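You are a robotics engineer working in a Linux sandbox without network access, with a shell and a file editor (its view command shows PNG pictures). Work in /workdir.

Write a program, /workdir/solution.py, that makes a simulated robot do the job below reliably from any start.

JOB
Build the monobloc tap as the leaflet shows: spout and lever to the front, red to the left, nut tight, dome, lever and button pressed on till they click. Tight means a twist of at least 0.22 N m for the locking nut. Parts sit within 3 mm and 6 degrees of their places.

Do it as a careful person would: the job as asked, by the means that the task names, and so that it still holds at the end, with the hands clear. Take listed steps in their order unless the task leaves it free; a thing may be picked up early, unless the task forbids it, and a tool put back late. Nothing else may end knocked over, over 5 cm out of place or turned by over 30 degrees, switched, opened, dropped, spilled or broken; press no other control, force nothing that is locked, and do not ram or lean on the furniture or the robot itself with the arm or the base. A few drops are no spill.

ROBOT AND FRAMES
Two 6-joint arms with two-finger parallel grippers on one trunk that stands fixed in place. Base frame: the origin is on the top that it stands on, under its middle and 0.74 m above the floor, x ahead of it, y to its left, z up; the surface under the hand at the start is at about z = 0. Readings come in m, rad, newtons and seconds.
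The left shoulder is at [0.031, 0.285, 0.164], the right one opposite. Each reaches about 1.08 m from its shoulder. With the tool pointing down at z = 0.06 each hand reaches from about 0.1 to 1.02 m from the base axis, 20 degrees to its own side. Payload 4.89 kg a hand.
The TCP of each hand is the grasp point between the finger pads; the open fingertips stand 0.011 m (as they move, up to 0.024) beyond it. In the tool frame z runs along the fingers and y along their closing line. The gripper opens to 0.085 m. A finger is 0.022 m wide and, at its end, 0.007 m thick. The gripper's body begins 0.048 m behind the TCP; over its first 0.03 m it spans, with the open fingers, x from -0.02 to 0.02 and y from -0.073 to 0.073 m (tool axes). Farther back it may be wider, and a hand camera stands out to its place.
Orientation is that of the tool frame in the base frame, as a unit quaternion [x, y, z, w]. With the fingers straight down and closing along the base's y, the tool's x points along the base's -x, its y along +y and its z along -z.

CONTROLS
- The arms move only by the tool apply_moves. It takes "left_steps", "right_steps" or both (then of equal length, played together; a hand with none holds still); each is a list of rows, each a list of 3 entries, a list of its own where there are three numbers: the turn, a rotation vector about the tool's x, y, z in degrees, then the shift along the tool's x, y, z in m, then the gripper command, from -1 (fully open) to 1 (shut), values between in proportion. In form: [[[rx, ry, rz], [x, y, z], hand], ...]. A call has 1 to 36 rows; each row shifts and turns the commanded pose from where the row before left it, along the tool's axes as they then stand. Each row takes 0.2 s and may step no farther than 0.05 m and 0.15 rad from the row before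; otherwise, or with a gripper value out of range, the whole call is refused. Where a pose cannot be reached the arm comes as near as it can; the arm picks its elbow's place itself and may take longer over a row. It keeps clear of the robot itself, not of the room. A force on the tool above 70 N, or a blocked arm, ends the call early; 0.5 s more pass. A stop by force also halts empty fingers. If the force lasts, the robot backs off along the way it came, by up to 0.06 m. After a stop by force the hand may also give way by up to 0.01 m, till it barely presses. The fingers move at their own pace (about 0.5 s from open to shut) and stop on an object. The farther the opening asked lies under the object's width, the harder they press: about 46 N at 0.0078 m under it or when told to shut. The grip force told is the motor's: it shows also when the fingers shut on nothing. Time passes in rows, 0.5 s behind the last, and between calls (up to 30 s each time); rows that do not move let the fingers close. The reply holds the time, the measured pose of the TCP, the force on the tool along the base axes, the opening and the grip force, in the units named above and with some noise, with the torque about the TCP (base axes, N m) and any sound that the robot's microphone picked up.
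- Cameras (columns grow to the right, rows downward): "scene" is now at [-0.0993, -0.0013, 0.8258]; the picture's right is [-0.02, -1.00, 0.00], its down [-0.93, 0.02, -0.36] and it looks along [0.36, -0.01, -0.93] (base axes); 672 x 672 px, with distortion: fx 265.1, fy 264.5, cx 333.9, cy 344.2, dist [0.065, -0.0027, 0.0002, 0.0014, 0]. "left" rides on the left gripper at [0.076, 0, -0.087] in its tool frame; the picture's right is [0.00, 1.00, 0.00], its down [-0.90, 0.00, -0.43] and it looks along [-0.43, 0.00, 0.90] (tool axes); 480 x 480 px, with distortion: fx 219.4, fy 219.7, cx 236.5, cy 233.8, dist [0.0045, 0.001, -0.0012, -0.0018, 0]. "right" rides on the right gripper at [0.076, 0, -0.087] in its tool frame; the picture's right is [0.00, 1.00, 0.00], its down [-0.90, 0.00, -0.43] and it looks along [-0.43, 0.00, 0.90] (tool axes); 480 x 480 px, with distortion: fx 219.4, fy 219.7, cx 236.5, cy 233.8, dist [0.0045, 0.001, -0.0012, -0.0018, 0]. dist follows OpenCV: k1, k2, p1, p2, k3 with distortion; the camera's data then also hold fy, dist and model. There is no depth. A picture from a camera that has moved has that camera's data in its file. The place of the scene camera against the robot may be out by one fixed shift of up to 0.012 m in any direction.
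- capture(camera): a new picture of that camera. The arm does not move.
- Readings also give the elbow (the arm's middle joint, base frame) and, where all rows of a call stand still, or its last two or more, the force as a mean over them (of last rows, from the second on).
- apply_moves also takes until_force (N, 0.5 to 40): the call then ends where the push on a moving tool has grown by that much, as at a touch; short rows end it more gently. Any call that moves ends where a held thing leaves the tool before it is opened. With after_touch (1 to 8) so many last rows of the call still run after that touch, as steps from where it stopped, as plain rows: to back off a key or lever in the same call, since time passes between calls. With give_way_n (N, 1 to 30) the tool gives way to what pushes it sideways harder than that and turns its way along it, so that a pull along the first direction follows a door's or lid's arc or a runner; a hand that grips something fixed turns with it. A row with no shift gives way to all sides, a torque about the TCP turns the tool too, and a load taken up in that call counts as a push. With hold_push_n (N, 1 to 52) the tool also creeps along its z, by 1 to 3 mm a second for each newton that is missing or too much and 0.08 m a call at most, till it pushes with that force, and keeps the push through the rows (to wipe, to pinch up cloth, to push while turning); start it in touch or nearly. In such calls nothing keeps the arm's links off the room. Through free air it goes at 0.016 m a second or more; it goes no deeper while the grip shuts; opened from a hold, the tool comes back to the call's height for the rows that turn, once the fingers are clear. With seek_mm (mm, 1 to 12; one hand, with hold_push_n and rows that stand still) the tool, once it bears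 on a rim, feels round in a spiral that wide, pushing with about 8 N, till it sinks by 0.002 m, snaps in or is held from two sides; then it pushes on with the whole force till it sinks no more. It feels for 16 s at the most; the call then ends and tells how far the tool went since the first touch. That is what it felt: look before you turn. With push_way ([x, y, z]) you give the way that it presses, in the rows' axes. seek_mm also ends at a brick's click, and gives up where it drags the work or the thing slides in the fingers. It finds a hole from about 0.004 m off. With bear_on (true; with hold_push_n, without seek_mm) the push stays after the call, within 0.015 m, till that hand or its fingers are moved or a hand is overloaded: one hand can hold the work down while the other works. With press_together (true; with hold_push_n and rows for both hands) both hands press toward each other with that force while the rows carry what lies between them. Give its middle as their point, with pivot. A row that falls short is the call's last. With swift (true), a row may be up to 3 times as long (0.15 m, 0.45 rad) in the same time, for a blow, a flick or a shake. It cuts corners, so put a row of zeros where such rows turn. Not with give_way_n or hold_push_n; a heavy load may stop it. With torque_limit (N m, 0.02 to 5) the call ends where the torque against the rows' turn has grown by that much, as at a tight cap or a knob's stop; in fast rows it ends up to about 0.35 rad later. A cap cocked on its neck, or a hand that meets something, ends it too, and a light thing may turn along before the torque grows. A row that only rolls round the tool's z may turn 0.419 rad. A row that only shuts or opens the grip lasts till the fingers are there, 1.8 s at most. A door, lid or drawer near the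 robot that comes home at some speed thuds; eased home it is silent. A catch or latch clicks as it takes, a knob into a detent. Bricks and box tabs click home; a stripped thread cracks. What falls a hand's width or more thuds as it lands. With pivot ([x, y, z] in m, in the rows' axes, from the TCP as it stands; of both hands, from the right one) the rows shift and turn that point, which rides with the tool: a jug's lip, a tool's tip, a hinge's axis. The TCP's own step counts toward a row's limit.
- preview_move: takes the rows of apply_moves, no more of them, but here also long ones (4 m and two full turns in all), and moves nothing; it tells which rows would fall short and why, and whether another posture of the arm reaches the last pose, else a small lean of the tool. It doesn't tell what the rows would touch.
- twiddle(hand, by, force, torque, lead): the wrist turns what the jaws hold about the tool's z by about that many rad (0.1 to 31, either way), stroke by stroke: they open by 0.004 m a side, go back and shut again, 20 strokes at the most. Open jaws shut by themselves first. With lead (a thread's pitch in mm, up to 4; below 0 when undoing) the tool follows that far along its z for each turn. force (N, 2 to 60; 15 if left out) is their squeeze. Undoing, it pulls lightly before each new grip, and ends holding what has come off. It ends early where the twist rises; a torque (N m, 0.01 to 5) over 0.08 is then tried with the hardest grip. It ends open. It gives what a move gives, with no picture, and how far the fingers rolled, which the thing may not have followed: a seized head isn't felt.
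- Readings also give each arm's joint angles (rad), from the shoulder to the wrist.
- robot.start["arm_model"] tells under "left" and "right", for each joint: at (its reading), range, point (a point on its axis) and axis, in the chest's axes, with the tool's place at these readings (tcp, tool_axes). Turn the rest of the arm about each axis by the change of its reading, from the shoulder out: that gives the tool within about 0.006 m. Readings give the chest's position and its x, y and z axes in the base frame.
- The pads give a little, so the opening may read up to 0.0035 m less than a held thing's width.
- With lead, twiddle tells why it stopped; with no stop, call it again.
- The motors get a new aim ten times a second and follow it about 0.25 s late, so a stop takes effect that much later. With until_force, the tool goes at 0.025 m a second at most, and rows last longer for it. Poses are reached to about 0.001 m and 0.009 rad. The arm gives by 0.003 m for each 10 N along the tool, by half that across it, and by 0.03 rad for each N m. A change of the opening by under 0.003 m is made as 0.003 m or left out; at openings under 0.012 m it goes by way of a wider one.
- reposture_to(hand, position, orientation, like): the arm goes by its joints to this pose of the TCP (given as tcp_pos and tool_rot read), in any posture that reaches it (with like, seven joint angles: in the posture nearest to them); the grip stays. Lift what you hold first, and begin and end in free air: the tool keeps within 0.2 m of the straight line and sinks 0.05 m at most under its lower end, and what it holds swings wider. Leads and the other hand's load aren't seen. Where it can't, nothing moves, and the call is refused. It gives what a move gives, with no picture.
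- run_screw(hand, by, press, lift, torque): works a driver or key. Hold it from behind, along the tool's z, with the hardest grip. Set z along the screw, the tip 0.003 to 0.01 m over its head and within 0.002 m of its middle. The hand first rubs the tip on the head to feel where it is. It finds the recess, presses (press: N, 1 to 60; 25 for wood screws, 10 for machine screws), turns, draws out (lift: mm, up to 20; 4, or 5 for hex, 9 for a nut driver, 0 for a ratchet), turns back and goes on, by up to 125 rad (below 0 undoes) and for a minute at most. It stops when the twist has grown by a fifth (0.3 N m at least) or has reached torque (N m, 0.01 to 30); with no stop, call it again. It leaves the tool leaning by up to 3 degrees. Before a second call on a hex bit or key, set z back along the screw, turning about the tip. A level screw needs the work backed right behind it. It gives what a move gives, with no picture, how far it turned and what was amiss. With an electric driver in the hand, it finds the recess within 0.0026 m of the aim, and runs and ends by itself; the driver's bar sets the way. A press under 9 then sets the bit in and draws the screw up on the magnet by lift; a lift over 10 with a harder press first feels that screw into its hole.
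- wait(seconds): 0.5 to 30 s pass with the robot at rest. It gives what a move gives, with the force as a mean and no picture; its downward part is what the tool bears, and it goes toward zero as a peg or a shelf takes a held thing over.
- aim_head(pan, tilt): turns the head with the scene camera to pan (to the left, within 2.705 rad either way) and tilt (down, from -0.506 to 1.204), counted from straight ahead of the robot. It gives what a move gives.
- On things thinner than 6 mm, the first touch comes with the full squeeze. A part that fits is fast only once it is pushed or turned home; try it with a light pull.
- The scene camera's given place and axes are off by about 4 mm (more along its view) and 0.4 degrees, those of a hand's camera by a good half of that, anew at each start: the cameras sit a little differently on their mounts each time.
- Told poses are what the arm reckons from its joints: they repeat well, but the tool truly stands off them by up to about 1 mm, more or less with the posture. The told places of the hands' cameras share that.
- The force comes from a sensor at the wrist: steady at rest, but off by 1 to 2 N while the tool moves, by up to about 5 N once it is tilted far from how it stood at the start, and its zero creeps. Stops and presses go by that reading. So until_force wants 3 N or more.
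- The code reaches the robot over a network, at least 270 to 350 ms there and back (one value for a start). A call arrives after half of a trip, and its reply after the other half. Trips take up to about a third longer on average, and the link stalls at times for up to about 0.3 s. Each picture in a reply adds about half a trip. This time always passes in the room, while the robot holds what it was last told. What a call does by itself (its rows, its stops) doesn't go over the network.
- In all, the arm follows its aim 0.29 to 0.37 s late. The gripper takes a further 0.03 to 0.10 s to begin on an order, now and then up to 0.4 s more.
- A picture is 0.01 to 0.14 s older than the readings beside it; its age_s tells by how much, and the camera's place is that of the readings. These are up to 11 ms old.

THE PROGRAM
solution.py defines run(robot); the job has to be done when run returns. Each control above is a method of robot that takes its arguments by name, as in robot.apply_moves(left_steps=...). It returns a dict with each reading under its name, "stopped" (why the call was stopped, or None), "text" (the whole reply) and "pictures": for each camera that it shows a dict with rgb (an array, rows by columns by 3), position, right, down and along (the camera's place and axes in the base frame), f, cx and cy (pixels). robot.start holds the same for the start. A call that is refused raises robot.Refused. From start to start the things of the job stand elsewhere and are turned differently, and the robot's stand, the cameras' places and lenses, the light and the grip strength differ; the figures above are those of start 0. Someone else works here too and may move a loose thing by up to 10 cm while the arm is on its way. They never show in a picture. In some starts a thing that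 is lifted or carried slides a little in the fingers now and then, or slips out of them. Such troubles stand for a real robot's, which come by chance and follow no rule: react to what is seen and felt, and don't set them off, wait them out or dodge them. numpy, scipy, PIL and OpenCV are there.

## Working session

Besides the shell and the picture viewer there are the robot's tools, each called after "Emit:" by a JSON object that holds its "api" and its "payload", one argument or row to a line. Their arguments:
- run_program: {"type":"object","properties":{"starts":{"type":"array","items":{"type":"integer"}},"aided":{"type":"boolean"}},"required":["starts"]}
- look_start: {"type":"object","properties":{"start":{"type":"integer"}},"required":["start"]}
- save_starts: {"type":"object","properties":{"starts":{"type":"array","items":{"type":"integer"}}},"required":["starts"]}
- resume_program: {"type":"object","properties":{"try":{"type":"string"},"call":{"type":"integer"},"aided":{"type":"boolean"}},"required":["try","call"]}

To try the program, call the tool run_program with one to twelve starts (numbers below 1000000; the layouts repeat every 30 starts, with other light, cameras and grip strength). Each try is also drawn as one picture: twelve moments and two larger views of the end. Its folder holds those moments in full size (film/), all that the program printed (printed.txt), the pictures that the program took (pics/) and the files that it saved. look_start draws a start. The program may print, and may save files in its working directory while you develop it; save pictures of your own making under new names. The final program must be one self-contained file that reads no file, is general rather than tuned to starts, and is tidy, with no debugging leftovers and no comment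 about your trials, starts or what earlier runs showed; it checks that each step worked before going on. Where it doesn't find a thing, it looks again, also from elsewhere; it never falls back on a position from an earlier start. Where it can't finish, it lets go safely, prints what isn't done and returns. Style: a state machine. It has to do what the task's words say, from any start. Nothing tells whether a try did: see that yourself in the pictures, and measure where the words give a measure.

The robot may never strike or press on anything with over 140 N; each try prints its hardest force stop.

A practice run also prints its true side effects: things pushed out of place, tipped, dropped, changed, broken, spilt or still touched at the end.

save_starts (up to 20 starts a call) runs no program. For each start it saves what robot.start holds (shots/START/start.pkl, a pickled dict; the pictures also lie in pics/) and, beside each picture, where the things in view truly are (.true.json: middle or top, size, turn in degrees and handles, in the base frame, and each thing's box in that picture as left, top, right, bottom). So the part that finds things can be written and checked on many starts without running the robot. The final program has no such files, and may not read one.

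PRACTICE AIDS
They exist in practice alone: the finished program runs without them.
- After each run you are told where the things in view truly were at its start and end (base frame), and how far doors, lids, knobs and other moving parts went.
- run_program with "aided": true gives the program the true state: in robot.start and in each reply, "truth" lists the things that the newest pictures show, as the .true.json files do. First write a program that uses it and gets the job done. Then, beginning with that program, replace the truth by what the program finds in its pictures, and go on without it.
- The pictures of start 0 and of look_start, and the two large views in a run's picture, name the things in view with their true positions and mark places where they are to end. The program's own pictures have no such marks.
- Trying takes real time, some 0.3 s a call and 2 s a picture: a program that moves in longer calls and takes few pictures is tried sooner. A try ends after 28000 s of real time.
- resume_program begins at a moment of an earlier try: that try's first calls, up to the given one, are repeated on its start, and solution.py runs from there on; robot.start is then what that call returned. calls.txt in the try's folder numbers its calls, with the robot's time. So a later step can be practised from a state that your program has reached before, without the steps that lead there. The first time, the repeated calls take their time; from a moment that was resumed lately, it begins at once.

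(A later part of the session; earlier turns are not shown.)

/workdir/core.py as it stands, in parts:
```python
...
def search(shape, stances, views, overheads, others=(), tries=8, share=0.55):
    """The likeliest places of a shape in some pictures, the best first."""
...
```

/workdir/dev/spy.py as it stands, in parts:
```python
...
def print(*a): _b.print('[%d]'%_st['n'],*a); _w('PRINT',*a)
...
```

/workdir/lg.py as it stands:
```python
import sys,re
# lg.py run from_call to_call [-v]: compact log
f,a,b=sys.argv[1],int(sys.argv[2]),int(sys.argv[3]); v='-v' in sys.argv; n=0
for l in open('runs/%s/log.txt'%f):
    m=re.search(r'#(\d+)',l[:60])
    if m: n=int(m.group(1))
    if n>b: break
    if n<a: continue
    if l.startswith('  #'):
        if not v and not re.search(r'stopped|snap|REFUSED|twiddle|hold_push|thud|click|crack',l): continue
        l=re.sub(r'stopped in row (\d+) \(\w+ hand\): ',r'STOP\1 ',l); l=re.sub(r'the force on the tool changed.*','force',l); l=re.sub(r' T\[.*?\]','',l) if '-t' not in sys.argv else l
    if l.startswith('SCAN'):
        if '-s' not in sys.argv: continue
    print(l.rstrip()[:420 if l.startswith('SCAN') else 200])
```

Emit:
{"api": "run_program", "payload": {
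  "starts": [37,38,39,41],
  "aided": true
}}

```text
start 37: the program ran to its end; ended at 658 s after 311 calls; force stops 0; side effects: none; picture: runs/021_start37/film.png
truly, at the start (base frame, m): chrome base ring middle [0.217, 0.024, 0.005], turned -8.0 degrees; bearing ring middle [0.482, -0.003, 0.004], turned -163.0 degrees; bearing ring middle [0.451, 0.271, 0.004], turned -17.0 degrees; swivel spout middle [0.366, -0.127, 0.056], turned -81.0 degrees; tap cartridge middle [0.238, 0.242, 0.033], turned -176.0 degrees; locking nut middle [0.365, 0.328, 0.013], turned -67.0 degrees; chrome dome middle [0.41, 0.448, 0.018], turned 121.0 degrees; tap lever middle [0.459, -0.347, 0.018], turned -111.0 degrees; red and blue button middle [0.28, -0.259, 0.005], turned -120.0 degrees; spout rest middle [0.366, -0.127, 0.031], turned -81.0 degrees; leaflet middle [0.654, 0.011, 0.133], turned -90.0 degrees
truly, at the end (base frame, m): 
[37] base ring: dropped on purpose
[94] lower bearing ring: dropped on purpose
[110] lower bearing ring: the right arm has no free way
[143] spout: dropped on purpose
[150] spout: no hand can take it where it lies
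[232] spout: it doesn't show anywhere
[242] spout: no hand can take it where it lies
[273] spout: no hand can take it where it lies
[287] spout: no hand can take it where it lies
[305] spout: the left arm was stopped: stopped in row 13 (left hand): the arm was blocked (hand on something outside); the commanded pose is now the measured one
[309] spout: the left arm was stopped: stopped in row 12 (left hand): the arm was blocked; the commanded pose is now the measured one
[311] Not done: spout, upper bearing ring, cartridge, locking nut, dome, lever, button

start 38: the program ran to its end; ended at 1474 s after 630 calls; force stops 0; side effects: none; picture: runs/021_start38/film.png
truly, at the start (base frame, m): chrome base ring middle [0.204, -0.081, 0.005], turned -179.0 degrees; bearing ring middle [0.251, 0.112, 0.004], turned 93.0 degrees; bearing ring middle [0.506, 0.131, 0.004], turned 99.0 degrees; swivel spout middle [0.433, -0.277, 0.056], turned -93.0 degrees; tap cartridge middle [0.429, 0.067, 0.033], turned -31.0 degrees; locking nut middle [0.447, 0.211, 0.013], turned -94.0 degrees; chrome dome middle [0.336, 0.342, 0.018], turned 165.0 degrees; tap lever middle [0.445, -0.435, 0.018], turned 12.0 degrees; red and blue button middle [0.244, -0.274, 0.005], turned 122.0 degrees; leaflet middle [0.665, -0.061, 0.133], turned -90.0 degrees; spout rest middle [0.433, -0.277, 0.031], turned -93.0 degrees
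truly, at the end (base frame, m): chrome base ring middle [0.38, -0.085, 0.043], turned 158.0 degrees; bearing ring middle [0.38, -0.085, 0.052], turned -180.0 degrees; bearing ring middle [0.38, -0.085, 0.11], turned 78.0 degrees; swivel spout middle [0.303, -0.086, 0.102], turned -89.0 degrees; tap cartridge middle [0.38, -0.085, 0.133], turned -90.0 degrees; locking nut middle [0.41, 0.183, 0.013], turned 158.0 degrees; chrome dome middle [0.336, 0.342, 0.018], turned 165.0 degrees; tap lever middle [0.445, -0.435, 0.018], turned 12.0 degrees; red and blue button middle [0.244, -0.274, 0.005], turned 122.0 degrees; mixer tap carton middle [0.655, -0.515, 0.035], turned -93.0 degrees
[35] base ring: dropped on purpose
[88] lower bearing ring: dropped on purpose
[127] spout: dropped on purpose
[205] cartridge: dropped on purpose
[264] locking nut: dropped on purpose
[630] Not done: locking nut, dome, lever, button

start 39: the program ran to its end; ended at 1501 s after 605 calls; force stops 0; side effects: none; picture: runs/021_start39/film.png
truly, at the start (base frame, m): chrome base ring middle [0.255, 0.16, 0.005], turned 79.0 degrees; bearing ring middle [0.215, 0.027, 0.004], turned 95.0 degrees; bearing ring middle [0.232, 0.275, 0.004], turned -176.0 degrees; swivel spout middle [0.426, -0.184, 0.033], turned 141.0 degrees; tap cartridge middle [0.174, -0.063, 0.033], turned -22.0 degrees; locking nut middle [0.432, 0.173, 0.013], turned 56.0 degrees; chrome dome middle [0.556, 0.303, 0.018], turned 81.0 degrees; tap lever middle [0.319, -0.388, 0.018], turned -64.0 degrees; red and blue button middle [0.283, -0.293, 0.005], turned -174.0 degrees; leaflet middle [0.656, -0.043, 0.133], turned -90.0 degrees; spout rest middle [0.418, -0.217, 0.031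], turned -85.0 degrees; mixer tap carton middle [0.655, -0.465, 0.035], turned -93.0 degrees
truly, at the end (base frame, m): chrome base ring middle [0.38, -0.035, 0.043], turned 74.0 degrees; bearing ring middle [0.38, -0.035, 0.11], turned 103.0 degrees; bearing ring middle [0.38, -0.035, 0.052], turned -136.0 degrees; swivel spout middle [0.313, -0.072, 0.102], turned -61.0 degrees; tap cartridge middle [0.38, -0.035, 0.133], turned -90.0 degrees; locking nut middle [0.416, 0.395, 0.013], turned -168.0 degrees; chrome dome middle [0.556, 0.303, 0.018], turned 81.0 degrees; tap lever middle [0.319, -0.388, 0.018], turned -64.0 degrees; red and blue button middle [0.283, -0.293, 0.005], turned -174.0 degrees; mixer tap carton middle [0.655, -0.465, 0.035], turned -93.0 degrees
[35] base ring: dropped on purpose
[88] lower bearing ring: dropped on purpose
[121] spout: it slipped out of the fingers
[197] cartridge: dropped on purpose
[234] locking nut: dropped on purpose
[605] Not done: locking nut, dome, lever, button

start 41: the program ran to its end; ended at 678 s after 293 calls; force stops 0; side effects: none; picture: runs/021_start41/film.png
truly, at the start (base frame, m): chrome base ring middle [0.271, 0.116, 0.005], turned -101.0 degrees; bearing ring middle [0.187, 0.19, 0.004], turned -20.0 degrees; bearing ring middle [0.225, 0.305, 0.004], turned 14.0 degrees; swivel spout middle [0.248, -0.232, 0.056], turned -113.0 degrees; tap cartridge middle [0.221, -0.047, 0.033], turned -31.0 degrees; locking nut middle [0.309, 0.198, 0.013], turned -92.0 degrees; chrome dome middle [0.383, 0.329, 0.018], turned 44.0 degrees; tap lever middle [0.366, -0.382, 0.018], turned -5.0 degrees; red and blue button middle [0.256, -0.346, 0.005], turned -116.0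 degrees; leaflet middle [0.585, -0.063, 0.133], turned -99.0 degrees
truly, at the end (base frame, m): chrome base ring middle [0.33, -0.085, 0.043], turned -16.0 degrees; bearing ring middle [0.187, 0.19, 0.004], turned -20.0 degrees; bearing ring middle [0.33, -0.085, 0.052], turned 65.0 degrees; swivel spout middle [0.367, -0.252, 0.022], turned -158.0 degrees; tap cartridge middle [0.221, -0.047, 0.033], turned -31.0 degrees; locking nut middle [0.309, 0.198, 0.013], turned -92.0 degrees; chrome dome middle [0.383, 0.329, 0.018], turned 44.0 degrees; tap lever middle [0.366, -0.382, 0.018], turned -5.0 degrees; red and blue button middle [0.256, -0.346, 0.005], turned -116.0 degrees; mixer tap carton middle [0.605, -0.515, 0.035], turned -93.0 degrees
[33] base ring: dropped on purpose
[101] lower bearing ring: dropped on purpose
[115] lower bearing ring: it slipped out of the fingers
[116] lower bearing ring: no hand can take it where it lies
[156] spout: dropped on purpose
[163] spout: no hand can take it where it lies
[176] spout: no hand can take it where it lies
[209] spout: no hand can take it where it lies
[270] spout: no hand can take it where it lies
[277] spout: no hand can take it where it lies
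[284] spout: no hand can take it where it lies
[291] spout: no hand can take it where it lies
[293] Not done: spout, upper bearing ring, cartridge, locking nut, dome, lever, button
```

```bash
cd /workdir; cat > sm.py <<'E'
import sys,re
# sm.py run from to: states, takes, sets, prints only
f,a,b=sys.argv[1],int(sys.argv[2]),int(sys.argv[3]); n=0
for l in open('runs/%s/log.txt'%f):
    m=re.search(r'#(\d+)',l[:60])
    if m: n=int(m.group(1))
    if n>b: break
    if n<a: continue
    if l.startswith('=='): st=l.split()[1]; cur=' '.join(l.split('#')[0].split()[2:]); continue
    if l.startswith('SCAN'):
        key={'ring':'base' if cur.startswith('base') else 'ring'}.get(cur.split()[-1] if cur else '',cur.split()[-1] if cur else '')
        if st=='approach' and '-a' not in sys.argv: continue
        print('#%d %s'%(n,st),re.match(r'SCAN (\[.*?\])',l).group(1),*re.findall(key+r'\(.*?\)',l),*re.findall(r'TRUE\(.*?\)',l))
    elif l.startswith('TAKE'): print('#%d TAKE'%n,*re.findall(r'\w+\(.*?\)',l)[1:])
    elif l.startswith('INSPECT'):
        T=re.findall(r'\w+\(.*?\)',l); print('#%d %s'%(n,st),l.split()[1],T[0],*([T[1],'SLID'] if ' True' in l else []),*T[2:])
    elif re.match('PRINT|DROP|EXAM|Trace',l) or 'thud' in l or 'blocked' in l: print('#%d'%n,l.strip()[:170])
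E
python3 sm.py 021_start38 30 400 | cut -c1-200
```

```text
#35 DROPPED base ring pitch 30 [0.3225 -0.2082 0.1016]
#35 PRINT base ring: dropped on purpose
#37 locate [pic13] base(301.4 -179.6 4.9 y0.3 t0.0 m0.69) TRUE(301 -180 5 y175 t0)
#41 locate [pic14 pic15] base(301.4 -179.7 4.8 y1.5 t0.0 m0.64) TRUE(301 -180 5 y175 t0)
#45 TAKE base(301.8 -179.7 4.9 y1.2 t0.0 m0.43) TRUE(301 -180 5 y175 t0)
#51 bring pic18 base(379.6 -84.4 154.1 y20.3 t0.5 m0.00) base(372.4 -89.9 153.2 y6.0 t64.2 m0.60) SLID TRUE(370 -91 157 y-136 t114)
#53 set_down pic19 base(190.5 -89.7 38.8 y46.5 t20.0 m0.00) base(190.0 -90.6 47.3 y47.0 t18.9 m0.57) SLID TRUE(190 -90 44 y-106 t158)
#55 set_down pic20 base(190.0 -60.9 51.2 y48.6 t0.1 m0.00) TRUE(190 -61 47 y-105 t177)
#59 set_down [pic21] base(190.6 -60.5 5.1 y-0.3 t0.0 m0.51)
#64 TAKE base(191.0 -60.2 5.2 y-1.0 t0.0 m0.39)
#68 bring pic24 base(380.6 -84.3 154.7 y-9.7 t0.1 m0.00) TRUE(381 -84 154 y-115 t180)
#75 EXAMINE pic25 base(380.0 -85.4 45.3 y-10.0 t0.2 m0.52) 0.0403
#80 TAKE ring(250.9 112.3 3.9 y0.4 t0.0 m0.52)
#88 DROPPED lower bearing ring pitch 66 [0.3014 0.0678 0.1218]
#88 PRINT lower bearing ring: dropped on purpose
#90 locate [pic28] ring(265.4 -7.9 4.0 y0.1 t0.0 m0.71) ring(503.0 131.7 4.0 y0.1 t0.0 m0.68)
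#94 locate [pic29 pic30] ring(265.7 -8.5 3.7 y0.3 t0.0 m0.70) ring(503.6 131.0 4.0 y0.0 t0.0 m0.62)
#100 TAKE ring(266.4 -8.5 3.5 y0.4 t0.0 m0.58)
#105 bring pic33 ring(381.0 -84.6 153.0 y-9.6 t0.5 m0.00)
#114 EXAMINE pic34 ring(379.5 -86.0 51.3 y-10.7 t0.2 m0.60) 0.0473 TRUE(380 -85 52 y-90 t0) TRUE(506 131 4 y-171 t0)
#120 TAKE spout(433.4 -275.9 54.4 y-3.0 t0.9 m0.68 L) TRUE(433 -277 56 y-3 t0)
#127 #127 t298  l2  -> 303.5 204.0 208.2 F[2.2, -2.0, -0.5] T[-0.09, 0.02, -0.36] w85.2 thud
#127 DROPPED spout pitch 90 [0.3057 0.2042 0.2087]
#127 PRINT spout: dropped on purpose
#129 locate [pic37] spout(266.3 159.3 24.4 y176.5 t90.4 m0.49 L) TRUE(273 160 19 y-94 t90)
#133 locate [pic38 pic39] spout(267.6 156.7 18.6 y175.6 t92.0 m0.47 L) TRUE(273 160 19 y-94 t90)
#138 TAKE spout(269.8 156.7 18.5 y176.2 t87.5 m0.55 L) TRUE(273 160 19 y-94 t90)
#145 set_down pic42 spout(249.3 150.4 47.4 y75.5 t18.9 m0.00) spout(246.6 145.8 49.9 y75.0 t18.6 m0.60) SLID TRUE(248 147 50 y76 t19)
#149 set_down pic43 spout(250.6 149.7 46.6 y75.1 t18.8 m0.00) TRUE(252 151 46 y76 t20)
#153 set_down [pic44] spout(251.8 154.1 25.2 y75.8 t19.3 m0.65 L) TRUE(251 152 28 y76 t19)
#160 TAKE spout(251.6 152.6 25.8 y76.5 t19.3 m0.60 L) TRUE(251 152 28 y76 t19)
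#167 bring pic47 spout(304.1 -84.7 194.4 y0.3 t0.2 m0.00) TRUE(304 -85 197 y0 t1)
#174 EXAMINE pic48 spout(303.7 -85.6 100.3 y0.9 t0.2 m0.64) 0.0553 TRUE(303 -86 102 y1 t1)
#179 TAKE ring(505.5 131.3 3.8 y0.8 t0.0 m0.51) TRUE(380 -85 52 y-90 t0) TRUE(506 131 4 y-171 t0)
#186 bring pic51 ring(379.7 -85.5 152.6 y-19.3 t0.1 m0.00) TRUE(380 -85 52 y-90 t0) TRUE(380 -86 153 y169 t0)
#194 EXAMINE pic52 ring(379.2 -85.1 109.3 y-19.5 t0.2 m0.62) 0.1053 TRUE(380 -85 52 y-90 t0) TRUE(380 -85 110 y168 t1)
#198 TAKE cartridge(428.4 68.0 32.1 y59.5 t0.2 m0.46) TRUE(429 67 33 y59 t0)
#205 #205 t460  l2  -> 282.2 169.0 159.5 F[2.8, -3.6, -1.3] T[0.26, 0.28, -0.37] w85.2 thud
#205 DROPPED cartridge pitch 66 [0.2823 0.1690 0.1596]
#205 PRINT cartridge: dropped on purpose
#207 locate [pic55] cartridge(276.1 154.5 17.5 y-73.6 t89.0 m0.60 L) TRUE(278 154 18 y173 t90)
#211 locate [pic56 pic57] cartridge(276.4 154.1 16.9 y-95.6 t90.1 m0.54 L) TRUE(278 154 18 y173 t90)
#220 TAKE cartridge(276.7 154.3 16.3 y84.3 t89.5 m0.57 L) TRUE(278 154 18 y173 t90)
#227 set_down pic61 cartridge(279.9 151.6 54.2 y150.2 t0.2 m0.00) TRUE(280 151 55 y150 t1)
#231 set_down [pic62] cartridge(279.3 151.5 32.9 y150.9 t0.0 m0.58) TRUE(279 151 33 y149 t0)
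#236 TAKE cartridge(278.2 151.5 32.9 y149.8 t0.0 m0.51) TRUE(279 151 33 y149 t0)
#243 bring pic65 cartridge(380.6 -84.7 181.1 y0.6 t0.3 m0.00) TRUE(381 -85 182 y0 t0)
#249 EXAMINE pic66 cartridge(379.7 -85.1 132.1 y0.4 t0.2 m0.64) 0.0991 TRUE(380 -85 133 y0 t0)
#258 TAKE nut(446.0 211.2 12.8 y-33.7 t0.1 m0.64) TRUE(447 211 13 y-4 t0)
#264 DROPPED locking nut pitch 66 [0.3700 0.1739 0.1091]
#264 PRINT locking nut: dropped on purpose
#266 locate [pic69] nut(353.7 202.3 13.0 y158.2 t180.0 m0.64) TRUE(355 202 13 y117 t180)
#270 locate [pic70 pic71] nut(354.1 202.1 13.3 y-176.2 t180.0 m0.51) TRUE(355 202 13 y117 t180)
#275 TAKE nut(354.2 202.8 13.8 y-177.6 t180.0 m0.49) TRUE(355 202 13 y117 t180)
#284 set_down pic74 nut(370.0 179.7 43.3 y-89.6 t89.9 m0.00) TRUE(372 180 44 y-180 t90)
#288 set_down [pic75] nut(409.1 182.8 13.1 y163.2 t180.0 m0.59) TRUE(408 183 13 y132 t180)
#290 locate [pic76] nut(407.2 183.2 13.0 y160.5 t180.0 m0.61) TRUE(408 183 13 y132 t180)
#294 locate [pic77 pic78] nut(407.3 182.9 13.3 y-167.8 t180.0 m0.46) TRUE(408 183 13 y132 t180)
#298 TAKE nut(407.3 183.3 13.8 y-169.1 t180.0 m0.49) TRUE(408 183 13 y132 t180)
#303 set_down pic81 nut(429.9 180.7 43.6 y-89.9 t89.9 m0.00) TRUE(431 181 44 y-180 t90)
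#307 set_down [pic82] nut(466.2 180.0 13.1 y-179.8 t180.0 m0.57) TRUE(466 180 13 y150 t180)
#309 locate [pic83] nut(464.5 180.7 13.1 y-180.0 t179.9 m0.56) TRUE(466 180 13 y150 t180)
#313 locate [pic84 pic85] nut(464.8 180.0 13.2 y-158.8 t180.0 m0.47) TRUE(466 180 13 y150 t180)
#318 TAKE nut(466.2 180.4 13.3 y-155.9 t180.0 m0.61) TRUE(466 180 13 y150 t180)
#325 set_down pic88 nut(460.2 179.8 43.1 y-59.8 t89.9 m0.00) nut(458.5 178.7 42.2 y-56.4 t88.3 m0.50) SLID TRUE(460 180 44 y-150 t90)
#327 set_down pic89 nut(459.6 180.4 42.3 y-58.8 t90.0 m0.00) TRUE(461 181 44 y-150 t92)
#331 set_down [pic90] nut(431.3 150.6 13.0 y-158.6 t180.0 m0.40) TRUE(433 152 13 y-146 t180)
#333 locate [pic91] nut(431.6 151.8 13.0 y-175.8 t180.0 m0.54) TRUE(433 152 13 y-146 t180)
#337 locate [pic92 pic93] nut(431.8 151.5 13.3 y-176.3 t180.0 m0.47) TRUE(433 152 13 y-146 t180)
#343 TAKE nut(433.2 151.5 13.3 y-175.5 t180.0 m0.62) TRUE(433 152 13 y-146 t180)
#350 set_down pic96 nut(430.2 149.5 43.5 y-149.4 t89.8 m0.00) nut(429.4 151.4 42.3 y-146.6 t88.2 m0.73) SLID TRUE(430 150 44 y120 t90)
#352 set_down pic97 nut(429.3 150.4 42.5 y-149.7 t89.9 m0.00) TRUE(430 149 45 y123 t91)
#356 set_down [pic98] nut(408.7 181.1 13.0 y-167.2 t180.0 m0.65) TRUE(410 179 13 y173 t180)
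#358 locate [pic99] nut(408.7 179.6 13.0 y149.8 t180.0 m0.58) TRUE(410 179 13 y173 t180)
#362 locate [pic100 pic101] nut(408.9 179.6 13.0 y175.4 t180.0 m0.52) TRUE(410 179 13 y173 t180)
#367 TAKE nut(409.0 180.0 13.6 y174.0 t180.0 m0.51) TRUE(410 179 13 y173 t180)
#372 set_down pic104 nut(429.2 180.2 43.0 y-89.5 t89.9 m0.00) TRUE(430 180 44 y-180 t90)
#376 set_down [pic105] nut(473.5 172.5 13.0 y149.7 t180.0 m0.62) TRUE(473 172 13 y179 t180)
#378 locate [pic106] nut(471.5 172.5 13.0 y-158.8 t180.0 m0.56) TRUE(473 172 13 y179 t180)
#382 locate [pic107 pic108] nut(471.8 172.2 13.1 y-176.2 t180.0 m0.47) TRUE(473 172 13 y179 t180)
#387 TAKE nut(473.6 172.6 13.2 y-175.4 t180.0 m0.58) TRUE(473 172 13 y179 t180)
#392 set_down pic111 nut(459.7 179.7 43.9 y-59.5 t90.0 m0.00) TRUE(460 180 45 y-149 t90)
#396 set_down [pic112] nut(422.9 164.6 13.0 y175.6 t180.0 m0.46) TRUE(425 165 13 y-141 t180)
#398 locate [pic113] nut(424.3 165.3 13.0 y175.6 t180.0 m0.53) TRUE(425 165 13 y-141 t180)
```

```bash
cd /workdir && python3 sm.py 021_start37 34 312 | cut -c1-200 | awk '!/locate \[pic[0-9]*\] *(TRUE.*)?$/'; python3 lg.py 021_start37 298 312 -v | cut -c1-170
```

```text
#37 DROPPED base ring pitch 50 [0.2948 0.1012 0.1577]
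#37 PRINT base ring: dropped on purpose
#39 locate [pic13] base(450.8 146.6 5.1 y-0.7 t0.0 m0.52) TRUE(451 147 5 y37 t180)
#43 locate [pic14 pic15] base(450.7 146.8 5.0 y-0.6 t0.0 m0.54) TRUE(451 147 5 y37 t180)
#47 TAKE base(452.1 147.7 4.8 y-0.4 t0.0 m0.45) TRUE(451 147 5 y37 t180)
#53 bring pic18 base(379.3 15.6 157.1 y-49.8 t0.2 m0.00) TRUE(378 16 157 y-12 t180)
#58 bring pic19 base(379.8 15.1 156.8 y-50.0 t0.3 m0.00) base(377.8 17.1 162.2 y-51.2 t17.9 m0.70) SLID TRUE(379 16 157 y-13 t166)
#60 set_down pic20 base(220.1 30.0 35.0 y-75.5 t0.3 m0.00) TRUE(219 30 30 y-38 t177)
#64 set_down [pic21] base(218.5 30.3 5.1 y-0.4 t0.0 m0.50)
#68 TAKE base(219.9 29.8 5.3 y-1.1 t0.0 m0.45)
#73 bring pic24 base(379.9 15.2 155.4 y9.7 t0.3 m0.00) base(378.7 16.6 156.9 y10.0 t3.8 m0.56) SLID TRUE(379 17 155 y-27 t180)
#75 bring pic25 base(379.8 15.4 157.4 y10.1 t0.3 m0.00) TRUE(380 15 156 y-27 t177)
#80 EXAMINE pic26 base(378.9 15.1 47.2 y9.8 t0.1 m0.52) 0.0422
#86 TAKE ring(482.7 -4.4 4.1 y0.1 t0.0 m0.54)
#94 #94 t204  r2  -> 383.2 -214.6 153.1 F[1.0, 4.3, 0.1] T[-0.39, 0.09, 0.27] w85.1 thud
#94 DROPPED lower bearing ring pitch 50 [0.3812 -0.2143 0.1538]
#94 PRINT lower bearing ring: dropped on purpose
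#96 locate [pic29] ring(360.4 -158.3 12.5 y0.0 t0.0 m0.74) ring(451.4 268.4 4.4 y-0.6 t0.0 m0.54)
#100 locate [pic30 pic31] ring(360.2 -158.0 12.5 y-0.2 t0.0 m0.80) ring(451.4 268.4 4.4 y-0.6 t0.0 m0.54)
#104 TAKE ring(359.6 -156.4 12.6 y-0.8 t0.0 m0.66)
#110 PRINT lower bearing ring: the right arm has no free way
#112 set_down pic34 ring(460.9 -239.2 23.5 y-14.6 t0.3 m0.00)
#116 set_down [pic35] ring(460.3 -239.9 4.0 y0.1 t0.0 m0.72) ring(451.4 268.4 4.4 y-0.6 t0.0 m0.54)
#120 TAKE ring(462.1 -240.9 4.1 y-0.9 t0.0 m0.47)
#125 bring pic38 ring(377.3 12.8 154.3 y35.0 t0.2 m0.00)
#132 EXAMINE pic39 ring(378.9 12.9 53.1 y34.9 t0.1 m0.39) 0.0491
#137 TAKE spout(364.9 -120.3 53.0 y5.1 t1.9 m0.60 L)
#143 #143 t314  r2  -> 333.2 -283.0 199.4 F[6.8, -4.0, -0.7] T[0.2, 0.4, -0.95] w85.1 thud
#143 DROPPED spout pitch 70 [0.3332 -0.2841 0.1987]
#143 PRINT spout: dropped on purpose
#145 locate [pic42] spout(266.1 -382.0 23.6 y-126.6 t89.4 m0.36 L)
#149 locate [pic43 pic44] spout(268.3 -383.3 23.1 y-126.5 t93.7 m0.32 L)
#150 PRINT spout: no hand can take it where it lies
#154 locate [pic45] spout(257.3 -386.4 26.4 y-145.9 t12.5 m0.28 L)
#158 locate [pic46 pic47]
#164 locate [pic49] spout(275.3 -371.8 28.0 y-146.4 t21.3 m0.33 L)
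#170 locate [pic50 pic51]
#178 locate [pic53] spout(270.5 -381.2 28.6 y-146.2 t19.8 m0.28 L)
#184 locate [pic54 pic55]
#188 locate [pic57] spout(366.7 -166.3 28.0 y8.6 t21.9 m0.32 L)
#192 locate [pic58 pic59]
#196 locate [pic61] spout(318.9 19.2 26.2 y-90.9 t22.9 m0.36 L)
#200 locate [pic62 pic63]
#205 locate [pic65] spout(486.0 259.8 27.6 y158.8 t16.4 m0.42 L)
#209 locate [pic66 pic67]
#211 locate [pic68] spout(317.2 9.0 29.2 y-88.9 t20.9 m0.48 L)
#215 locate [pic69 pic70]
#217 locate [pic71] spout(422.2 24.7 53.7 y-85.9 t1.2 m0.30 L)
#221 locate [pic72 pic73] spout(427.2 -6.2 23.7 y-89.0 t18.5 m0.29 L)
#231 PRINT spout: it doesn't show anywhere
#237 locate [pic77] spout(268.4 -388.3 22.9 y-126.9 t92.7 m0.51 L)
#241 locate [pic78 pic79] spout(268.6 -387.6 20.6 y-127.6 t96.3 m0.39 L)
#242 PRINT spout: no hand can take it where it lies
#248 locate [pic81] spout(271.5 -391.1 25.5 y-146.0 t21.5 m0.30 L)
#252 locate [pic82 pic83] spout(270.9 -389.5 23.8 y-144.9 t21.7 m0.28 L)
#254 locate [pic84] spout(264.5 -384.2 27.4 y-148.8 t21.4 m0.29 L)
#258 locate [pic85 pic86]
#264 locate [pic88] spout(315.6 6.1 28.0 y83.4 t17.6 m0.37 L)
#268 locate [pic89 pic90]
#272 locate [pic92] spout(332.1 9.5 27.3 y-87.9 t18.7 m0.30 L)
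#272 locate [pic92] spout(332.1 9.5 27.3 y-87.9 t18.7 m0.30 L)
#273 PRINT spout: no hand can take it where it lies
#277 locate [pic94] spout(330.2 -12.8 27.4 y-93.3 t16.5 m0.29 L)
#277 locate [pic94] spout(330.8 -10.6 27.9 y-95.3 t12.8 m0.26 L)
#279 locate [pic95] spout(318.5 10.4 27.1 y-88.7 t21.7 m0.33 L)
#283 locate [pic96 pic97]
#286 locate [pic98] spout(335.6 51.5 27.0 y88.2 t18.7 m0.39 L)
#286 locate [pic98] spout(335.6 51.5 27.0 y88.2 t18.7 m0.39 L)
#287 PRINT spout: no hand can take it where it lies
#289 locate [pic99] spout(419.8 5.2 52.8 y-81.6 t5.1 m0.41 L)
#293 locate [pic100 pic101]
#295 locate [pic102] spout(428.3 -8.7 53.2 y-87.9 t1.1 m0.30 L)
#299 locate [pic103 pic104]
#301 locate [pic105] spout(616.7 227.9 52.9 y-171.3 t4.9 m0.31 L)
#305 #305 t646  l17  -> 677.8 280.4 291.3 F[-0.6, 0.9, 0.2] T[-0.13, -0.05, -0.01] w85.1  stopped in row 13 (left hand): the arm was blocked (hand on something outside); the c
#305 PRINT spout: the left arm was stopped: stopped in row 13 (left hand): the arm was blocked (hand on something outside); the commanded pose is now the measured one
#309 #309 t654  l16  -> 678.8 277.5 330.9 F[0.2, 0.7, -0.3] T[-0.11, 0.09, -0.01] w85.1  stopped in row 12 (left hand): the arm was blocked; the commanded pose is now the meas
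#309 PRINT spout: the left arm was stopped: stopped in row 12 (left hand): the arm was blocked; the commanded pose is now the measured one
#311 PRINT Not done: spout, upper bearing ring, cartridge, locking nut, dome, lever, button
  #299 t631  l4  -> 481.8 -102.2 197.1 F[-0.4, 0.5, -1.2] w85.1
  #301 t637  l11  -> 247.0 282.2 256.4 F[0.3, 0.5, -0.4] w85.1
  #303 t641  l8  -> 591.4 242.7 194.1 F[-0.3, 1.3, -0.7] w85.1
  #305 t646  l17  -> 677.8 280.4 291.3 F[-0.6, 0.9, 0.2] w85.1  STOP13 the arm was blocked (hand on something outside); the comman
PRINT spout: the left arm was stopped: stopped in row 13 (left hand): the arm was blocked (hand on something outside); the commanded pose is now the measured one
== recover spout #305 cpu141
  #306 t647  l1  -> 678.0 280.2 292.5 F[-0.5, 0.2, 0.0] w85.1
== locate spout #306 cpu141
  #307 t649  l4  -> 587.3 227.8 192.4 F[0.0, 0.5, 0.2] w85.1
  #309 t654  l16  -> 678.8 277.5 330.9 F[0.2, 0.7, -0.3] w85.1  STOP12 the arm was blocked; the commanded pose is now the measured
PRINT spout: the left arm was stopped: stopped in row 12 (left hand): the arm was blocked; the commanded pose is now the measured one
== give_up spout #309 cpu142
== recover spout #309 cpu142
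  #310 t655  l1  -> 678.6 277.4 332.0 F[0.3, 0.5, 0.2] w85.1
  #311 t658  l10  -> 359.9 560.1 359.2 F[0.6, 0.6, 0.2] w85.1
PRINT Not done: spout, upper bearing ring, cartridge, locking nut, dome, lever, button
```

```bash
cd /workdir && python3 sm.py 021_start41 30 215 | cut -c1-200 | awk '!/locate \[pic[0-9]*\] *(TRUE.*)?$/'; echo;  python3 sm.py 021_start39 30 262 | cut -c1-200 | grep -v EXAM
```

```text
#33 #33 t84  l2  -> 359.7 217.6 144.3 F[0.1, 4.6, -0.3] T[0.02, 0.0, 0.47] w85.2 thud
#33 DROPPED base ring pitch 90 [0.3595 0.2181 0.1451]
#33 PRINT base ring: dropped on purpose
#35 locate [pic13] base(349.2 205.8 28.9 y-148.3 t90.8 m0.54 L) TRUE(350 205 29 y51 t90)
#39 locate [pic14 pic15] base(350.1 203.7 29.3 y35.0 t92.3 m0.58 L) TRUE(350 205 29 y51 t90)
#44 TAKE base(347.7 203.0 30.5 y81.1 t91.7 m0.51 L) TRUE(350 205 29 y51 t90)
#49 set_down pic18 base(429.0 181.3 27.7 y-75.0 t0.2 m0.00) base(428.9 179.7 28.0 y-74.4 t14.0 m0.66) SLID TRUE(429 178 23 y96 t177)
#51 set_down pic19 base(429.7 179.4 25.9 y-75.0 t0.0 m0.00) TRUE(430 179 22 y95 t168)
#55 set_down [pic20] base(430.1 176.9 5.1 y-0.3 t0.0 m0.57)
#59 TAKE base(430.6 178.0 5.2 y-0.6 t0.0 m0.45)
#66 bring pic23 base(329.3 -84.8 154.5 y-19.9 t0.2 m0.00) TRUE(328 -84 155 y77 t180)
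#75 EXAMINE pic24 base(329.0 -85.1 46.1 y-20.3 t0.0 m0.54) 0.0411
#79 TAKE ring(225.2 305.0 3.9 y0.5 t0.0 m0.67)
#85 set_down pic27 ring(370.8 450.7 23.9 y45.0 t0.2 m0.00)
#89 set_down [pic28] ring(370.3 449.7 4.0 y-0.2 t0.0 m0.83) ring(187.5 189.0 4.1 y-0.2 t0.0 m0.52)
#93 TAKE ring(371.1 450.4 3.9 y0.5 t0.0 m0.56)
#101 DROPPED lower bearing ring pitch 30 [0.3975 0.0828 0.0915]
#101 PRINT lower bearing ring: dropped on purpose
#103 locate [pic31] ring(372.9 51.8 4.0 y0.1 t0.0 m0.76) ring(278.7 -68.1 25.5 y-180.0 t89.5 m0.75 L)
#107 locate [pic32 pic33] ring(373.0 51.9 3.9 y0.0 t0.0 m0.72) ring(278.7 -68.1 25.5 y-180.0 t89.5 m0.75 L)
#111 TAKE ring(373.6 51.6 3.9 y-0.1 t0.0 m0.62)
#115 #115 t257  l17  -> 346.1 -31.6 201.4 F[-0.2, 0.2, -0.1] T[-0.04, -0.02, -0.01] w41.7 thud stopped in row 12 (left hand): the held thing left the tool; the commanded pose 
#115 PRINT lower bearing ring: it slipped out of the fingers
#116 locate [] ring(278.7 -68.1 25.5 y-180.0 t89.5 m0.75 L)
#116 PRINT lower bearing ring: no hand can take it where it lies
#118 locate [pic36] ring(356.5 117.1 4.0 y0.0 t0.0 m0.68) ring(186.5 189.9 4.0 y-0.1 t0.0 m0.66)
#122 locate [pic37 pic38] ring(357.2 117.0 3.9 y-0.1 t0.0 m0.69) ring(187.1 189.8 4.0 y-0.1 t0.0 m0.59)
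#126 TAKE ring(357.8 116.6 3.9 y-0.5 t0.0 m0.55)
#133 bring pic41 ring(329.7 -85.5 154.7 y-4.9 t0.2 m0.00)
#139 EXAMINE pic42 ring(329.8 -84.4 52.1 y-6.3 t0.0 m0.52) 0.0481 TRUE(187 190 4 y70 t0) TRUE(330 -85 52 y155 t0)
#145 TAKE spout(249.2 -232.2 54.5 y-22.8 t1.2 m0.65 L) TRUE(248 -232 56 y-23 t0)
#156 #156 t351  r2  -> 426.3 -244.7 183.6 F[-1.9, 1.5, -0.5] T[0.22, -0.09, -0.3] w85.2 thud
#156 DROPPED spout pitch 90 [0.4270 -0.2464 0.1848]
#156 PRINT spout: dropped on purpose
#158 locate [pic45] spout(367.9 -251.9 26.8 y124.6 t100.7 m0.48 L) TRUE(367 -252 22 y-68 t103)
#162 locate [pic46 pic47] spout(368.4 -252.1 22.8 y125.4 t101.6 m0.50 L) TRUE(367 -252 22 y-68 t103)
#163 PRINT spout: no hand can take it where it lies
#165 locate [pic48] spout(359.8 -245.7 25.2 y144.5 t21.2 m0.39 L) TRUE(367 -252 22 y-68 t103)
#169 locate [pic49 pic50] spout(362.5 -247.5 27.2 y143.5 t22.1 m0.29 L) TRUE(367 -252 22 y-68 t103)
#171 locate [pic51] spout(373.5 -262.8 54.2 y138.1 t2.7 m0.35 L) TRUE(367 -252 22 y-68 t103)
#175 locate [pic52 pic53] spout(374.9 -256.9 26.7 y141.6 t18.9 m0.29 L) TRUE(367 -252 22 y-68 t103)
#176 PRINT spout: no hand can take it where it lies
#178 locate [pic54] spout(368.1 -254.2 27.2 y140.7 t22.3 m0.38 L) TRUE(367 -252 22 y-68 t103)
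#182 locate [pic55 pic56] spout(368.2 -253.0 26.0 y139.5 t25.8 m0.28 L) TRUE(367 -252 22 y-68 t103)
#184 locate [pic57] spout(374.0 -261.2 53.3 y139.7 t2.2 m0.37 L) TRUE(367 -252 22 y-68 t103)
#188 locate [pic58 pic59] spout(367.7 -247.7 21.9 y150.0 t14.9 m0.29 L) TRUE(367 -252 22 y-68 t103)
#190 locate [pic60] spout(371.8 -297.7 52.7 y-19.6 t1.8 m0.48 L) TRUE(367 -252 22 y-68 t103)
#194 locate [pic61 pic62] spout(369.9 -256.2 27.7 y139.7 t19.7 m0.29 L) TRUE(367 -252 22 y-68 t103)
#196 locate [pic63] spout(270.2 -150.0 26.7 y-89.9 t21.7 m0.37 L) TRUE(367 -252 22 y-68 t103)
#200 locate [pic64 pic65] spout(359.3 -241.9 24.5 y152.3 t17.4 m0.27 L) TRUE(367 -252 22 y-68 t103)
#204 locate [pic67] spout(393.9 -261.2 25.8 y-33.8 t21.5 m0.33 L) TRUE(367 -252 22 y-68 t103)
#208 locate [pic68 pic69] spout(364.5 -249.6 25.2 y149.0 t17.9 m0.30 L) TRUE(367 -252 22 y-68 t103)
#209 PRINT spout: no hand can take it where it lies
#211 locate [pic70] spout(371.3 -245.5 28.7 y157.2 t14.4 m0.34 L) TRUE(367 -252 22 y-68 t103)
#215 locate [pic71 pic72] spout(373.7 -252.3 19.8 y-32.7 t19.2 m0.27 L) TRUE(367 -252 22 y-68 t103)

#35 DROPPED base ring pitch 66 [0.3059 0.2351 0.1061]
#35 PRINT base ring: dropped on purpose
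#37 locate [pic13] base(262.6 231.3 4.9 y0.5 t0.0 m0.72) TRUE(263 231 5 y-161 t0)
#41 locate [pic14 pic15] base(262.3 231.4 4.9 y1.0 t0.0 m0.66) TRUE(263 231 5 y-161 t0)
#45 TAKE base(263.1 232.7 4.8 y1.4 t0.0 m0.02) TRUE(356 256 5 y-161 t0)
#52 TAKE base(356.7 257.4 5.1 y0.1 t0.1 m0.54) TRUE(356 256 5 y-161 t0)
#57 bring pic21 base(379.9 -35.1 155.2 y-34.9 t0.2 m0.00) TRUE(379 -35 155 y164 t1)
#66 TAKE ring(230.5 277.1 3.4 y1.5 t0.0 m0.65) TRUE(215 27 4 y-175 t0) TRUE(230 277 4 y-87 t0)
#72 set_down pic25 ring(310.8 209.8 23.5 y-15.1 t0.1 m0.00) TRUE(215 27 4 y-175 t0) TRUE(310 210 24 y-103 t0)
#76 set_down [pic26] ring(310.0 211.0 4.0 y0.1 t0.0 m0.78) ring(215.2 28.6 3.6 y1.1 t0.1 m0.57) TRUE(215 27 4 y-175 t0) TRUE(310 210 4 y-103 t0)
#80 TAKE ring(311.1 211.0 3.7 y0.3 t0.0 m0.56) TRUE(215 27 4 y-175 t0) TRUE(310 210 4 y-103 t0)
#88 DROPPED lower bearing ring pitch 90 [0.3913 0.2600 0.0978]
#88 PRINT lower bearing ring: dropped on purpose
#90 locate [pic29] ring(365.4 226.6 4.0 y0.1 t0.0 m0.72) ring(214.7 27.8 4.0 y0.5 t0.0 m0.56) TRUE(215 27 4 y-175 t0) TRUE(366 226 4 y-33 t0)
#94 locate [pic30 pic31] ring(366.1 226.8 3.8 y0.4 t0.0 m0.71) ring(214.7 27.8 4.0 y0.5 t0.0 m0.56) TRUE(215 27 4 y-175 t0) TRUE(366 226 4 y-33 t0)
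#98 TAKE ring(367.4 226.6 3.7 y-0.0 t0.0 m0.58) TRUE(215 27 4 y-175 t0) TRUE(366 226 4 y-33 t0)
#104 bring pic34 ring(379.9 -34.5 154.1 y-19.9 t0.2 m0.00) TRUE(215 27 4 y-175 t0) TRUE(379 -34 154 y-47 t0)
#116 TAKE spout(424.6 -185.3 30.8 y-127.8 t23.3 m0.56 L) TRUE(426 -184 33 y-129 t22)
#121 PRINT spout: it slipped out of the fingers
#123 locate [pic38] spout(428.5 -170.3 52.7 y-123.9 t1.6 m0.38 L) TRUE(424 -186 33 y-127 t22)
#127 locate [pic39 pic40] spout(421.4 -187.9 28.5 y-127.2 t22.6 m0.50 L) TRUE(424 -186 33 y-127 t22)
#132 TAKE spout(422.0 -186.9 28.6 y-127.5 t23.4 m0.52 L) TRUE(424 -186 33 y-127 t22)
#138 bring pic43 spout(304.8 -33.6 195.5 y0.0 t0.4 m0.00) spout(304.7 -33.1 202.8 y-0.7 t5.1 m0.66) SLID TRUE(305 -34 200 y-1 t2)
#140 bring pic44 spout(304.2 -34.2 195.7 y-0.4 t0.3 m0.00) TRUE(305 -35 193 y0 t3)
#145 bring pic45 spout(303.7 -34.4 195.7 y0.1 t0.5 m0.00) spout(302.7 -34.4 190.5 y-0.1 t5.6 m0.63) SLID TRUE(303 -35 193 y0 t5)
#147 bring pic46 spout(304.3 -34.6 196.3 y0.0 t0.4 m0.00) TRUE(305 -35 198 y0 t0)
#169 TAKE ring(216.1 26.3 3.8 y0.8 t0.0 m0.58) TRUE(215 27 4 y-175 t0) TRUE(380 -35 52 y-46 t0)
#175 bring pic51 ring(380.8 -35.5 153.2 y9.4 t0.3 m0.00) TRUE(380 -35 153 y-166 t1) TRUE(380 -35 52 y-46 t0)
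#189 TAKE cartridge(174.6 -62.3 32.6 y67.9 t0.1 m0.43) TRUE(174 -63 33 y68 t0)
#197 #197 t449  l2  -> 248.7 233.6 148.2 F[-2.8, -0.1, -1.6] T[0.03, -0.12, 0.17] w85.1 thud
#197 DROPPED cartridge pitch 50 [0.2503 0.2322 0.1470]
#197 PRINT cartridge: dropped on purpose
#199 locate [pic55] cartridge(200.9 209.9 33.0 y106.8 t0.0 m0.58) TRUE(201 209 33 y107 t0)
#203 locate [pic56 pic57] cartridge(201.3 210.1 32.8 y107.2 t0.1 m0.56) TRUE(201 209 33 y107 t0)
#207 TAKE cartridge(202.0 210.1 32.7 y107.1 t0.1 m0.47) TRUE(201 209 33 y107 t0)
#212 bring pic60 cartridge(382.2 -33.9 181.5 y0.3 t0.2 m0.00) TRUE(382 -34 181 y0 t0)
#228 TAKE nut(433.2 172.7 12.4 y-3.8 t0.1 m0.64) TRUE(432 173 13 y146 t0)
#234 #234 t521  l2  -> 264.7 171.4 149.5 F[-3.2, 1.0, -2.3] T[-0.14, 0.0, 0.45] w85.1 thud
#234 DROPPED locking nut pitch 66 [0.2652 0.1732 0.1502]
#234 PRINT locking nut: dropped on purpose
#236 locate [pic64] nut(282.8 193.8 13.0 y-158.7 t180.0 m0.58) TRUE(284 194 13 y-130 t180)
#240 locate [pic65 pic66] nut(283.6 194.1 13.2 y175.4 t180.0 m0.65) TRUE(284 194 13 y-130 t180)
#245 TAKE nut(284.0 194.6 13.6 y174.3 t180.0 m0.73) TRUE(284 194 13 y-130 t180)
#250 set_down pic69 nut(280.3 180.0 43.1 y-59.6 t89.9 m0.00) TRUE(281 180 42 y-150 t90)
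#254 set_down [pic70] nut(321.4 196.7 13.1 y-178.5 t180.0 m0.57)
#256 locate [pic71] nut(318.2 194.4 13.0 y166.9 t180.0 m0.60)
#260 locate [pic72 pic73] nut(318.5 195.8 13.1 y175.4 t180.0 m0.64)
```

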